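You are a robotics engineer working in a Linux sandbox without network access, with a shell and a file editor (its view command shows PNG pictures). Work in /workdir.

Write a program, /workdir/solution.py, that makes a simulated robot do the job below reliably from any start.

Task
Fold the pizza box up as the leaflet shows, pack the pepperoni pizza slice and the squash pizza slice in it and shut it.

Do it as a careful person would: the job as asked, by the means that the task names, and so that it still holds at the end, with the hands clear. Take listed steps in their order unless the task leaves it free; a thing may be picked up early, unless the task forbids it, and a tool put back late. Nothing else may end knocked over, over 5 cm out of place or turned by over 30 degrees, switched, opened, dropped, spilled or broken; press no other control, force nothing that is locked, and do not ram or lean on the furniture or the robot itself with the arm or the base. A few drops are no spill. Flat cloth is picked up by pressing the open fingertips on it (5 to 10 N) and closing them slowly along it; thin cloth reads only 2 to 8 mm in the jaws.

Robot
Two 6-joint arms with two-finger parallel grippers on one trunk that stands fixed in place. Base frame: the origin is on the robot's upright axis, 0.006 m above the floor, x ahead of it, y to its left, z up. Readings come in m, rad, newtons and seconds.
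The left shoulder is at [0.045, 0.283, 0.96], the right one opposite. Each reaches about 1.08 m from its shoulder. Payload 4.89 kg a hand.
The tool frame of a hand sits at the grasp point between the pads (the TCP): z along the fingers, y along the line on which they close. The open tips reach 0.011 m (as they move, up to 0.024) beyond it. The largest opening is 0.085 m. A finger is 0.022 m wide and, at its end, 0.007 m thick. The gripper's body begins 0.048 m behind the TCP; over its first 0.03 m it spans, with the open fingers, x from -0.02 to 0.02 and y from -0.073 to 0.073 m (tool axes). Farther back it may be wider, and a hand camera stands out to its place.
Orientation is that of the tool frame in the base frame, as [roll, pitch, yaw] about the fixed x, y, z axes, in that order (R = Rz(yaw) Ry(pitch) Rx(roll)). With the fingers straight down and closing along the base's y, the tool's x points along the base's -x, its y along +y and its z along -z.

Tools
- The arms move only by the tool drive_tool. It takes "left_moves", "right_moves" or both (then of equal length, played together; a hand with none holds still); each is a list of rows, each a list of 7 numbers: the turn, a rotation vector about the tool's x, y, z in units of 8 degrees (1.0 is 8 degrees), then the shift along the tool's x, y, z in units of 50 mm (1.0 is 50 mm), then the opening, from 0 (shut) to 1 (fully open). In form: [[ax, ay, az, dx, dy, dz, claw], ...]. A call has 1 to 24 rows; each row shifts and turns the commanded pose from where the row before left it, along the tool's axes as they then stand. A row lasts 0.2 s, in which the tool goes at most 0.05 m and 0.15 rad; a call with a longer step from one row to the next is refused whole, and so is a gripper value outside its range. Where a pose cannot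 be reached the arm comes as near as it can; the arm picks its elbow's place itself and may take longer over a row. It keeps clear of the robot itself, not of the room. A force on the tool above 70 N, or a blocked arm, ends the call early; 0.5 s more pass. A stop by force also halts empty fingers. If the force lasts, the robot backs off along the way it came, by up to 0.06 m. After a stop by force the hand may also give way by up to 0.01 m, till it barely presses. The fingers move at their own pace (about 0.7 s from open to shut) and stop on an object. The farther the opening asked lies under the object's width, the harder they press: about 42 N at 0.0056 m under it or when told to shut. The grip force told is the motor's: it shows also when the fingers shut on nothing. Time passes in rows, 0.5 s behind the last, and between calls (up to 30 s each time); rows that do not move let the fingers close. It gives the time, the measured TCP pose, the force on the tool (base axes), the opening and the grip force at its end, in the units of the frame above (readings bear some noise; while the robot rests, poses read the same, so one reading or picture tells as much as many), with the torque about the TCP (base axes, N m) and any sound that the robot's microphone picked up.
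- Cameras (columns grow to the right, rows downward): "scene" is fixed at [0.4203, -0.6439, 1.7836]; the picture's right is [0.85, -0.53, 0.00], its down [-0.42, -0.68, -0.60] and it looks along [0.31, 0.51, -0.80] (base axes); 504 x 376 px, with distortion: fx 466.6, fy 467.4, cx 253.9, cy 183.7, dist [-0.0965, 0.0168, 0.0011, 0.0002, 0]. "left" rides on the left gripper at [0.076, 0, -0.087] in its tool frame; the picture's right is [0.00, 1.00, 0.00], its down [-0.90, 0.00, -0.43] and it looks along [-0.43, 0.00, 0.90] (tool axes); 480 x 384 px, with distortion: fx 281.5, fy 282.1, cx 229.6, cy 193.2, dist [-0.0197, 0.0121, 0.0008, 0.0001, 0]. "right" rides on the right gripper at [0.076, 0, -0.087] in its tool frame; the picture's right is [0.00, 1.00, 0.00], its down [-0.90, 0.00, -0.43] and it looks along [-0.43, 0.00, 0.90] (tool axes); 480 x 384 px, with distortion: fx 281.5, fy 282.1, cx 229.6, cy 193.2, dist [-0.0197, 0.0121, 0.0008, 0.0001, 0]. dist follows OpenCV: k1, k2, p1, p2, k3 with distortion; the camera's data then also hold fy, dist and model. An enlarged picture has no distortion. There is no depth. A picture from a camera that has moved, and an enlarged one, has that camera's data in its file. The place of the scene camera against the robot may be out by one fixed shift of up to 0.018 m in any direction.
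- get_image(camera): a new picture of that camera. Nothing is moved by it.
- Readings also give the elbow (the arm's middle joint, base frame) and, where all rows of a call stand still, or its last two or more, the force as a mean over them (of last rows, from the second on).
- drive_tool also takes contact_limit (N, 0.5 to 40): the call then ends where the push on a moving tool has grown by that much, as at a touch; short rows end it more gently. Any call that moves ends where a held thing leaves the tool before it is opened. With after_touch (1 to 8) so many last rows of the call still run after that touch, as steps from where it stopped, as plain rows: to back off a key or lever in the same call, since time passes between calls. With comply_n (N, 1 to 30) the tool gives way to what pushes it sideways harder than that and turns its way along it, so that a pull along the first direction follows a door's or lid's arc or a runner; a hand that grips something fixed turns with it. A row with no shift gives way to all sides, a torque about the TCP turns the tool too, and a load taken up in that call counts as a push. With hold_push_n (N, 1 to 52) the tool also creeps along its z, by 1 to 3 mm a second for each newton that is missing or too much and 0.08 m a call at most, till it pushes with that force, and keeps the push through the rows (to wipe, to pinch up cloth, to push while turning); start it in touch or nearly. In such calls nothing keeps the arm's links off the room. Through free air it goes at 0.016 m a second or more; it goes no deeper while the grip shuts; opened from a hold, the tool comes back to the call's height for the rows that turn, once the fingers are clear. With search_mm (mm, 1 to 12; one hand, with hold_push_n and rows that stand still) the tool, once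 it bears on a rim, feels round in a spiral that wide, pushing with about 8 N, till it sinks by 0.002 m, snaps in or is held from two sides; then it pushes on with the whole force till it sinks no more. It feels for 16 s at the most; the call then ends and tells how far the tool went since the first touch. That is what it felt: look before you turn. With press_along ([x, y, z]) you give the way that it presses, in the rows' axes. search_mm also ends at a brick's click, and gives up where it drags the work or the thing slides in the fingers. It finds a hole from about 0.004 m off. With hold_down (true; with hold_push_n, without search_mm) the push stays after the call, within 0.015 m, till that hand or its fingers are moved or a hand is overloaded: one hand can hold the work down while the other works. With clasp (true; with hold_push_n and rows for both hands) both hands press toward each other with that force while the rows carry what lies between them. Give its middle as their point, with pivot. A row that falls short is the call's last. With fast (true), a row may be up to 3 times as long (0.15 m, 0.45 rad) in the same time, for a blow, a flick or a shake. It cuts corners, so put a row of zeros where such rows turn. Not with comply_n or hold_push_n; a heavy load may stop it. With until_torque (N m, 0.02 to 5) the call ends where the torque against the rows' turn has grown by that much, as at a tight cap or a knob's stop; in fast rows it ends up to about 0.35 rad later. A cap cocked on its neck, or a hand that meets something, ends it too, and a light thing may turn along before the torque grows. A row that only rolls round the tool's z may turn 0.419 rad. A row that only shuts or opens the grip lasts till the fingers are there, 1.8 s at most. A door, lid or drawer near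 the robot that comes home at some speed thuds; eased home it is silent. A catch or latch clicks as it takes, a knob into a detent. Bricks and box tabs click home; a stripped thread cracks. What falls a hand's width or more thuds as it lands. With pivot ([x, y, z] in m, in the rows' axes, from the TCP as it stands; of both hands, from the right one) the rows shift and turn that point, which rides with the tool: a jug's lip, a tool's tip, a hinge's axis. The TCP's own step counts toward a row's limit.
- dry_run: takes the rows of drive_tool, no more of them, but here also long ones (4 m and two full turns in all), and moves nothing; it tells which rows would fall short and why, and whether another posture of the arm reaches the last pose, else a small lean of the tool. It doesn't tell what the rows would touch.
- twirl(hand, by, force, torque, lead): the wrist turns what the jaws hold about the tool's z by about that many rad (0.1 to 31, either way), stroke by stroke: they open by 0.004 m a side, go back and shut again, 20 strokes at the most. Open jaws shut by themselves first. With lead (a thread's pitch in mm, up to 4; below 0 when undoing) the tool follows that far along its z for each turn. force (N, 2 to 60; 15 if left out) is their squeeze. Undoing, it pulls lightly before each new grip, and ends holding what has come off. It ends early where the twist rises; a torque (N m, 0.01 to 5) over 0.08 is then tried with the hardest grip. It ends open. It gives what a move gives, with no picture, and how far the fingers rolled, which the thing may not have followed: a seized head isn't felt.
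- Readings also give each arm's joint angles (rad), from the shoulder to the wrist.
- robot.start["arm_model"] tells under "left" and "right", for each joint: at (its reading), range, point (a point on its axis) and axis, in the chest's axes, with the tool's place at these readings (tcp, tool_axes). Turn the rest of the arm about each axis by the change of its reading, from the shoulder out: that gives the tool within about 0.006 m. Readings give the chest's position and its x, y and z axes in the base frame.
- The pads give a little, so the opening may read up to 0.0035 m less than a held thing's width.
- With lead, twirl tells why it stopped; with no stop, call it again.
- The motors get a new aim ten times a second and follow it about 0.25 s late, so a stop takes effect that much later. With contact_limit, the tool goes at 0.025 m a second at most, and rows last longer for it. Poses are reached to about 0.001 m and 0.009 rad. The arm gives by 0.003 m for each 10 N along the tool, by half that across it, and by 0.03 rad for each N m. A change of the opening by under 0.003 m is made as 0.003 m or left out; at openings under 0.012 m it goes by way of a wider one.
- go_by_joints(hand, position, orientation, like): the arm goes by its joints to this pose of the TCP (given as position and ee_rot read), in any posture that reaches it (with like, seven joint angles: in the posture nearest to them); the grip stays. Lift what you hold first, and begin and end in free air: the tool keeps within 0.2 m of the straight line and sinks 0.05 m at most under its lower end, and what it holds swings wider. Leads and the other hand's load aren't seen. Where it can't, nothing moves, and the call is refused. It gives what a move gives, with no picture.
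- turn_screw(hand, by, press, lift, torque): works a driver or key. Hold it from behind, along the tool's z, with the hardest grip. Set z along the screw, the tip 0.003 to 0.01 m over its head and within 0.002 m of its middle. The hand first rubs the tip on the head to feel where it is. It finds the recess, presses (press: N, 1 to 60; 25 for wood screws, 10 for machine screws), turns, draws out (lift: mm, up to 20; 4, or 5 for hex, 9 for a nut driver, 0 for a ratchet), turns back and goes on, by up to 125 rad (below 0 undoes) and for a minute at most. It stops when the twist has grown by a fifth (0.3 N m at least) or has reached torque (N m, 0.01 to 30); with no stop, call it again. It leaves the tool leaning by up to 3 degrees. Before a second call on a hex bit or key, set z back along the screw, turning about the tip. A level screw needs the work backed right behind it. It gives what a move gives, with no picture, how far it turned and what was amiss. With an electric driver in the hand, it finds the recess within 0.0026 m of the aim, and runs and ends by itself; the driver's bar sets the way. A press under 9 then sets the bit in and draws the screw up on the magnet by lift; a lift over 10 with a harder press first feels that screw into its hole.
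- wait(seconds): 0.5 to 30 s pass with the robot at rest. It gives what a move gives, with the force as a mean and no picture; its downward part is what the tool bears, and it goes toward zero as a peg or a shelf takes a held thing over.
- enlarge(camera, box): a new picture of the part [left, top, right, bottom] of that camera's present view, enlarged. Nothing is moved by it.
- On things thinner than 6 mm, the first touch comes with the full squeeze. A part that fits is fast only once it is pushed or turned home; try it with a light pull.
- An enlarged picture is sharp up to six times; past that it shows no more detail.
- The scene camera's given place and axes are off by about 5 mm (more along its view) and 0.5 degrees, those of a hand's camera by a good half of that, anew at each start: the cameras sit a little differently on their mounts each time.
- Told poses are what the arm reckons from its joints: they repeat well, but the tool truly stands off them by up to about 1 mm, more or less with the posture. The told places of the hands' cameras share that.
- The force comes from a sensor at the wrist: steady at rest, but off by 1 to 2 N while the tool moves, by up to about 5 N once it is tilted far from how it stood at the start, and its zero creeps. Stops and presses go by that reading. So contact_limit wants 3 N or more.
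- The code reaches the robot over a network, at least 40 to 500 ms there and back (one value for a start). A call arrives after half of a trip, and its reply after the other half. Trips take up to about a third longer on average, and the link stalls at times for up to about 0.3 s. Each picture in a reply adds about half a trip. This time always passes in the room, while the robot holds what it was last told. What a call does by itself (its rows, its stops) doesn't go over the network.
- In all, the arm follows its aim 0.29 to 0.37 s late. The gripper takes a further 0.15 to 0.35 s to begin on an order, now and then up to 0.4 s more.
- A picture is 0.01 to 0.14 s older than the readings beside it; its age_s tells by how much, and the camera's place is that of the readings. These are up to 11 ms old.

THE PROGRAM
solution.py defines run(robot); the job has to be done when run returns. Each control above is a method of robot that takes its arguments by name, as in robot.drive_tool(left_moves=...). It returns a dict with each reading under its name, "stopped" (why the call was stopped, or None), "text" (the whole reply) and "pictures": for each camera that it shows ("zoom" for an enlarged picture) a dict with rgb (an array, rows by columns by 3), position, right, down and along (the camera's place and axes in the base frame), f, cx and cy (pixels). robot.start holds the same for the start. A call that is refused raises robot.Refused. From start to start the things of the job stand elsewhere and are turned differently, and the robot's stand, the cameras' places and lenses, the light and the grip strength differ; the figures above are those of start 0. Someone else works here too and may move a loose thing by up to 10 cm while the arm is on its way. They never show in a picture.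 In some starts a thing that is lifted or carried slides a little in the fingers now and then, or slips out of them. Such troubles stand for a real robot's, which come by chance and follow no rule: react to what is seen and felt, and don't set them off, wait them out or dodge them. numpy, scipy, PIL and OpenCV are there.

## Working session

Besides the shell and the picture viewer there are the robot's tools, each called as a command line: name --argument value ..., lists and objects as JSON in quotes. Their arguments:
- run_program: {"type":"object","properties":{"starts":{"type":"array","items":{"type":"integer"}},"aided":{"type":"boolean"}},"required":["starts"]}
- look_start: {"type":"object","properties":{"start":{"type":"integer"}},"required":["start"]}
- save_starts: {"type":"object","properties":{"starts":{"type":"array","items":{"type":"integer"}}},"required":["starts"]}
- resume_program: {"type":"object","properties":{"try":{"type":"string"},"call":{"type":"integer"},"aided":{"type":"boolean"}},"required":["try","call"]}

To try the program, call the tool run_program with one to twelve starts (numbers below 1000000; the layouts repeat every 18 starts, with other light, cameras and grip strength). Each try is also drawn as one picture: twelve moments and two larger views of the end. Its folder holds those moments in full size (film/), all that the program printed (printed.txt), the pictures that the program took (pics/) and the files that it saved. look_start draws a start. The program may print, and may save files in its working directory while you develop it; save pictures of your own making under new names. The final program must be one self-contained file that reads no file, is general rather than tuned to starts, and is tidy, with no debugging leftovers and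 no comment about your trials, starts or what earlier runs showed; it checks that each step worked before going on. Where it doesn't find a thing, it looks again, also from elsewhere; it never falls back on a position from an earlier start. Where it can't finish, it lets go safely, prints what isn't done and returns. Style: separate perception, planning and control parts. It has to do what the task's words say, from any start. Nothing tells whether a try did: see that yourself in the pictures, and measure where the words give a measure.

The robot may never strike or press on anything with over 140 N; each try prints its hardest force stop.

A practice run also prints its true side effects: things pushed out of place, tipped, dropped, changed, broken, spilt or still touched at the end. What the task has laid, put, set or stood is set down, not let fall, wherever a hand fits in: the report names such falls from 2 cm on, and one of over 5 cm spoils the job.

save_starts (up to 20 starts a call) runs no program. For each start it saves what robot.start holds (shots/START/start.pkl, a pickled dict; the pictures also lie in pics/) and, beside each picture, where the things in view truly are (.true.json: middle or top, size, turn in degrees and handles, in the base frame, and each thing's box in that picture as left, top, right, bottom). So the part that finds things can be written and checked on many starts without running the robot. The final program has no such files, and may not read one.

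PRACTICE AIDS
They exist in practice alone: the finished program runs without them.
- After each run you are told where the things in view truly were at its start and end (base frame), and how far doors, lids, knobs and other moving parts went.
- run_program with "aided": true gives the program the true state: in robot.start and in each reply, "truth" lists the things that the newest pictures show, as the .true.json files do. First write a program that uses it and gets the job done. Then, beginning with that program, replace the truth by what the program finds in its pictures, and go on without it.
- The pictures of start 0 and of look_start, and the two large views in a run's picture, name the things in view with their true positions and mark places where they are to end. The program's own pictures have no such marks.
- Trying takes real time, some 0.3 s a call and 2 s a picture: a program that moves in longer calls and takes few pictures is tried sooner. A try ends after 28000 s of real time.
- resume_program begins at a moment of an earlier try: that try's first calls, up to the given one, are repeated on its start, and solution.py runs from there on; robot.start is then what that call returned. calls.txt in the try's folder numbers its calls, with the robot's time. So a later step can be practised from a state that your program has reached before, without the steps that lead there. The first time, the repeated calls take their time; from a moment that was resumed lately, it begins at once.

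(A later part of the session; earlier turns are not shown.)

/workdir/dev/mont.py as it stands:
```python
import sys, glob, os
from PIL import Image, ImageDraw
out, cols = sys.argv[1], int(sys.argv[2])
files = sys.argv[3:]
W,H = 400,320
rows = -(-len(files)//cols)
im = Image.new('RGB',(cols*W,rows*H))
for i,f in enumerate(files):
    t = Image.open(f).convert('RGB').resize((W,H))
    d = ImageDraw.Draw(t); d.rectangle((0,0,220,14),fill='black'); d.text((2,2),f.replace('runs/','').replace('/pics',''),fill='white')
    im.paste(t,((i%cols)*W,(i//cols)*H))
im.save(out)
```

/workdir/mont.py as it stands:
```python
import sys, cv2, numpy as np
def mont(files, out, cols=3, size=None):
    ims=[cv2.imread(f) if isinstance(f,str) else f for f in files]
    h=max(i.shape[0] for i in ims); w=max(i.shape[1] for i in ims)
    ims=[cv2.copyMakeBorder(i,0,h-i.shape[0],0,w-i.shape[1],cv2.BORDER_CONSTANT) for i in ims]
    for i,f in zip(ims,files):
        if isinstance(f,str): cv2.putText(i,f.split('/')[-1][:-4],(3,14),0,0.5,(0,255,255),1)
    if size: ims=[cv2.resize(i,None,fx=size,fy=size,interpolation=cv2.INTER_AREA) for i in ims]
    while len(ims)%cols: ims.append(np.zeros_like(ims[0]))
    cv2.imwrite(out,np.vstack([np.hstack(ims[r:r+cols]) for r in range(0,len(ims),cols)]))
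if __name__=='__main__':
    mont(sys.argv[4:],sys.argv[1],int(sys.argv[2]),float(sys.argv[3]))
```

View /tmp/m056.png

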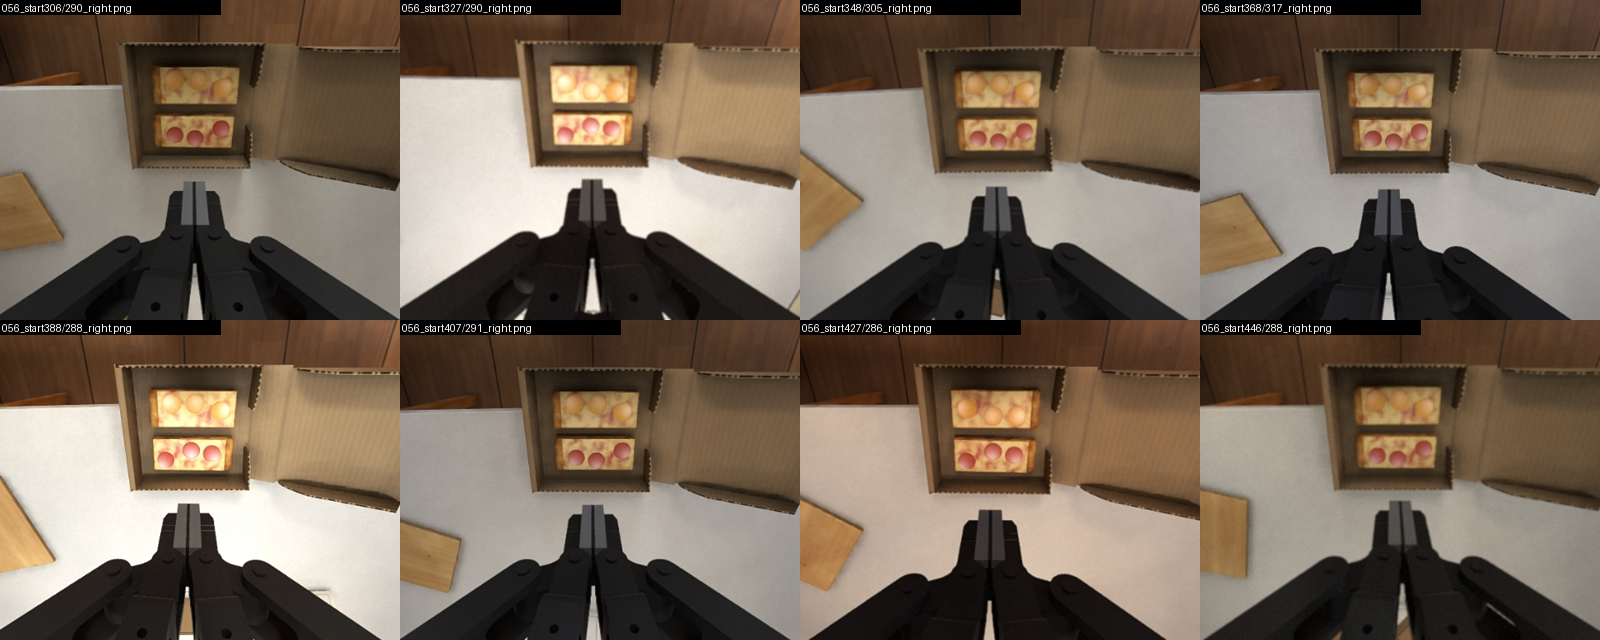

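View /tmp/m368.png

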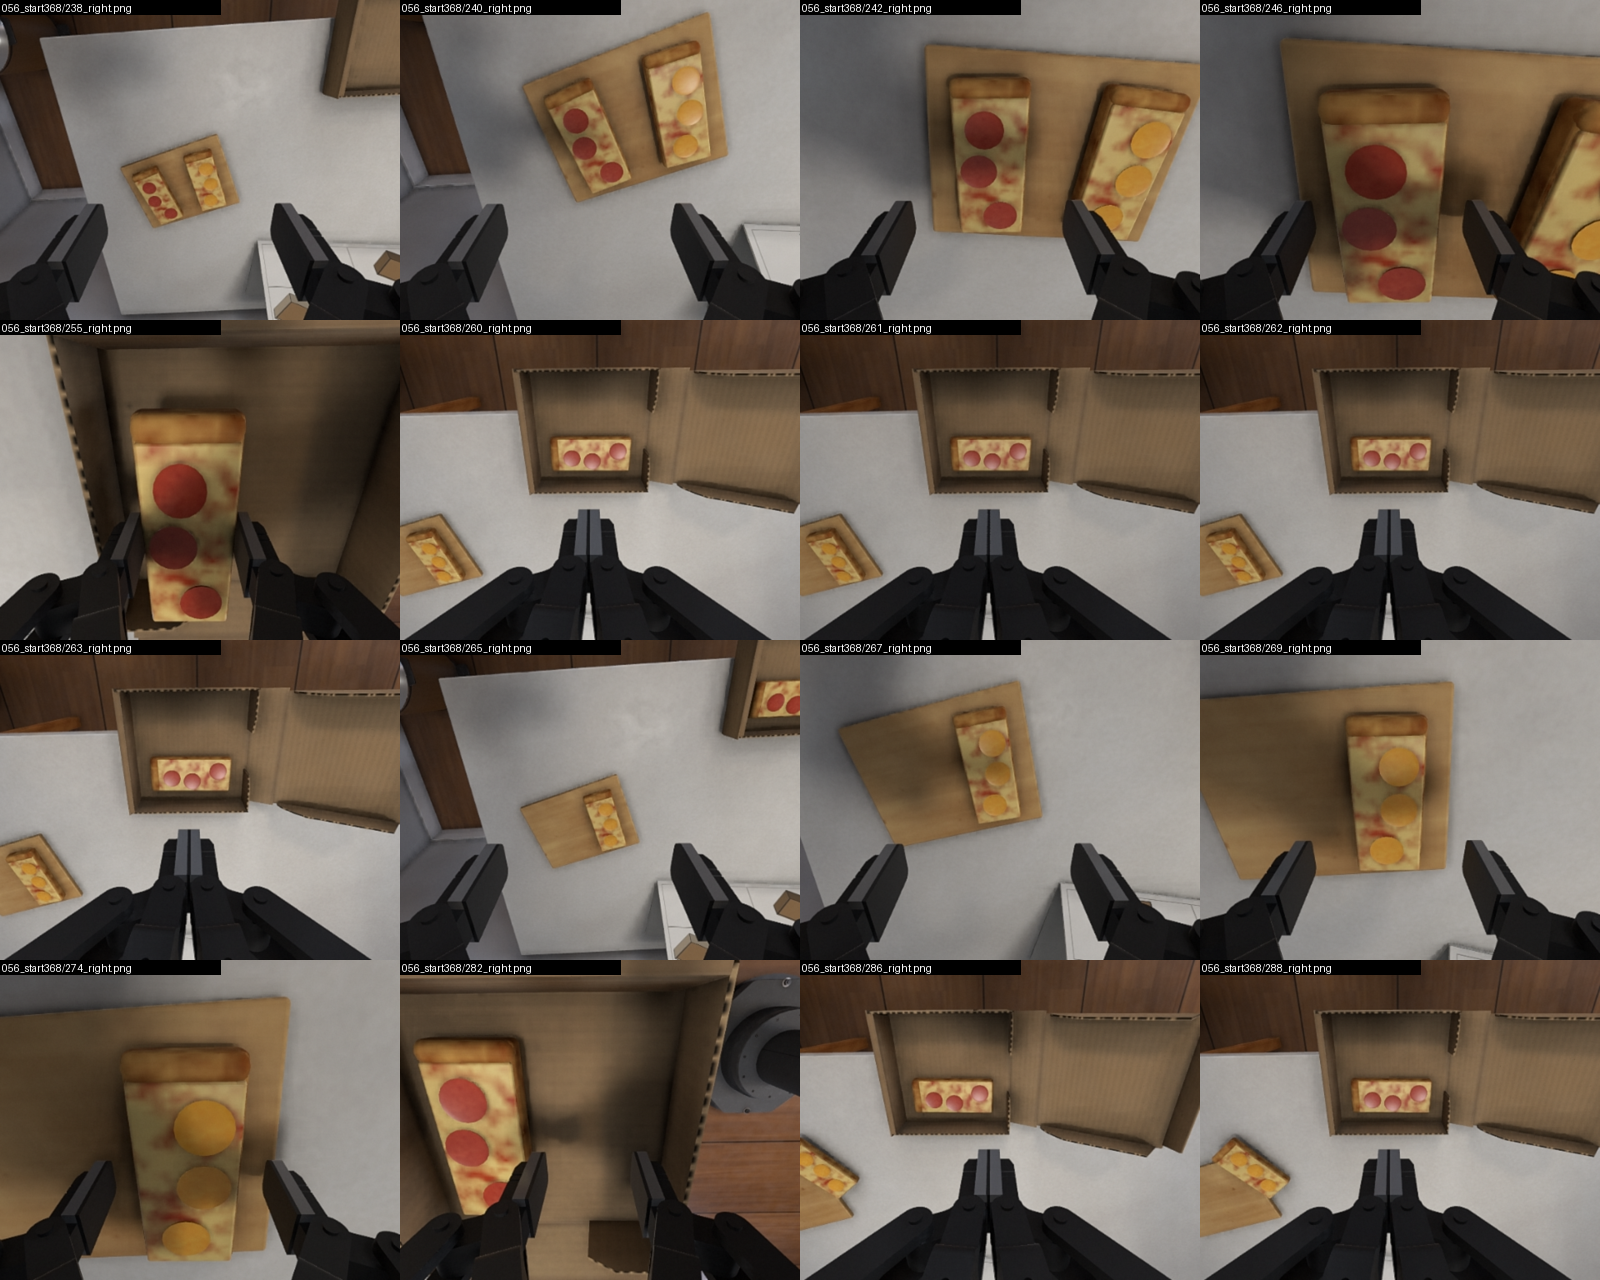

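```bash
cd /workdir && python3 dev/mont.py /tmp/m187.png 4 $(ls runs/055_start187/pics/*.png | tail -22 | head -8); sed -n 190,215p runs/055_start187/calls.txt | tr '\n' ';'; cmp solution.py runs/056_start368/solution.py && echo same
```

```text
190 485.6 s drive_tool;191 489.3 s drive_tool;192 489.4 s get_image;193 491.6 s get_image;194 494.1 s drive_tool;195 494.1 s get_image;196 496.7 s drive_tool;197 496.9 s get_image;198 498.6 s drive_tool;199 498.6 s get_image;200 500.8 s drive_tool;201 504.9 s drive_tool;202 506.9 s drive_tool;203 511.0 s drive_tool;204 513.5 s drive_tool;205 513.6 s get_image;206 516.0 s drive_tool;207 516.1 s get_image;208 518.4 s drive_tool;209 518.5 s get_image;210 519.9 s drive_tool;211 524.2 s drive_tool;212 525.5 s drive_tool;213 525.6 s get_image;214 527.4 s drive_tool;215 528.8 s drive_tool;same
```

View /tmp/m187.png

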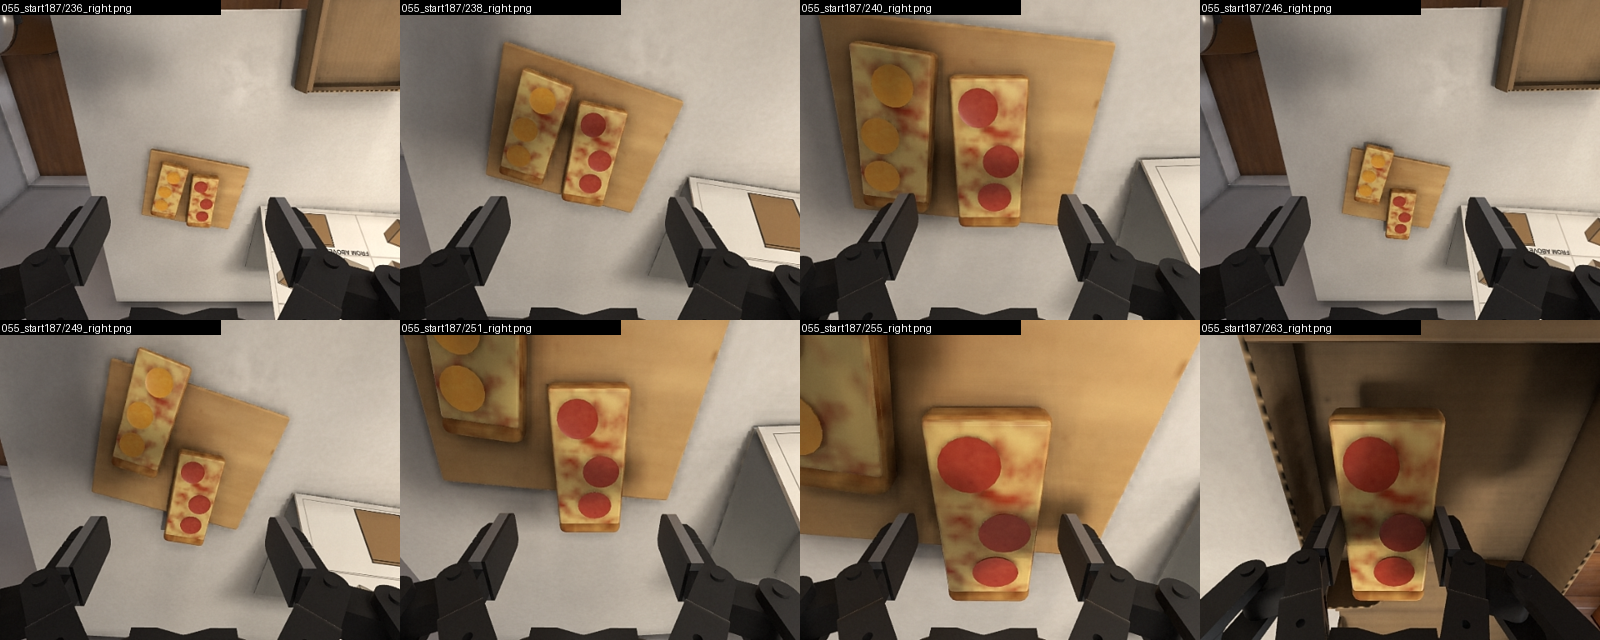

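View /workdir/runs/056_start368/film.png

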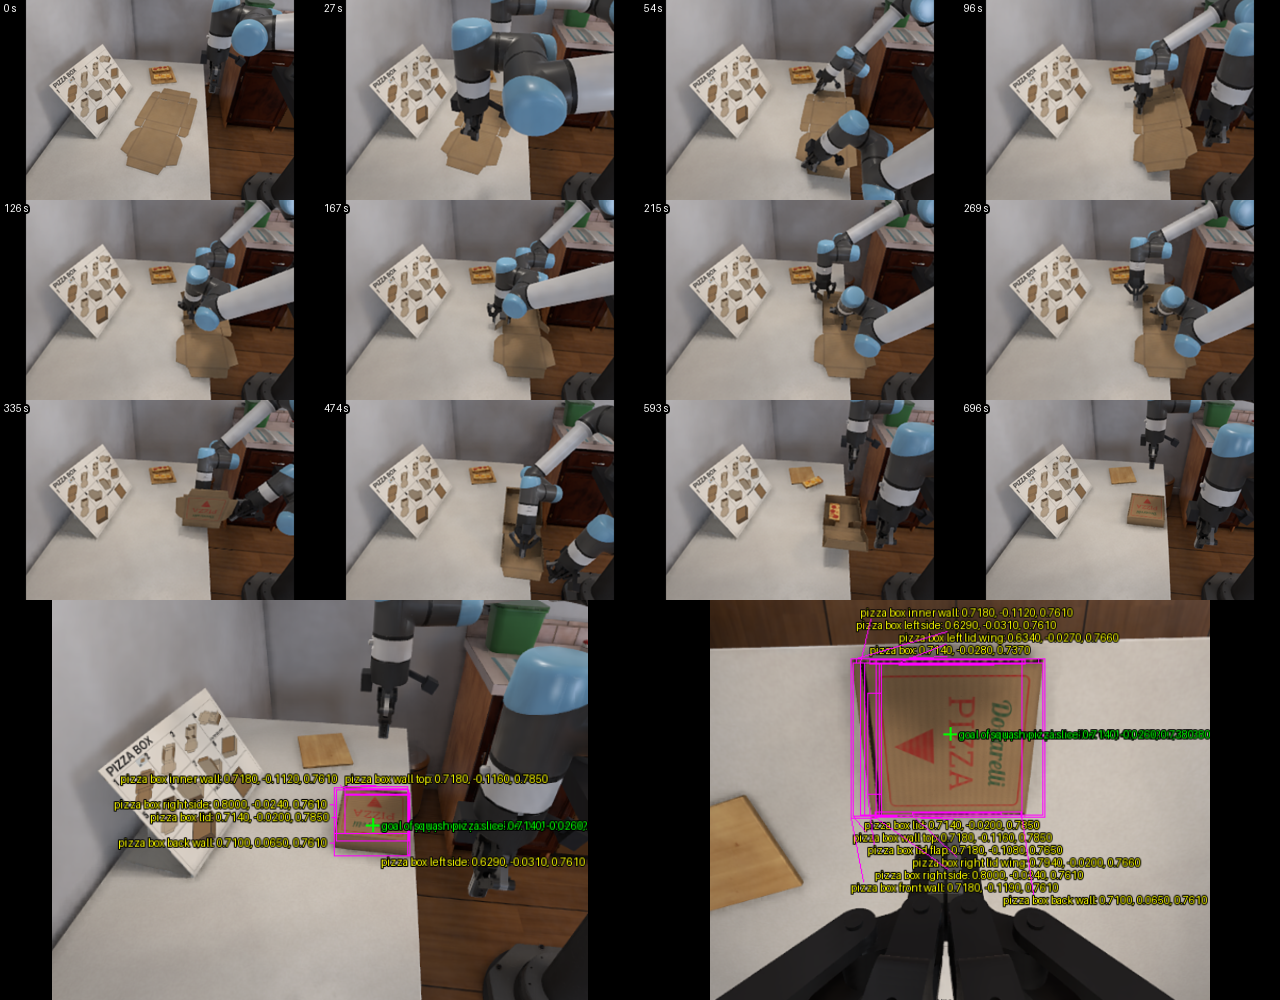

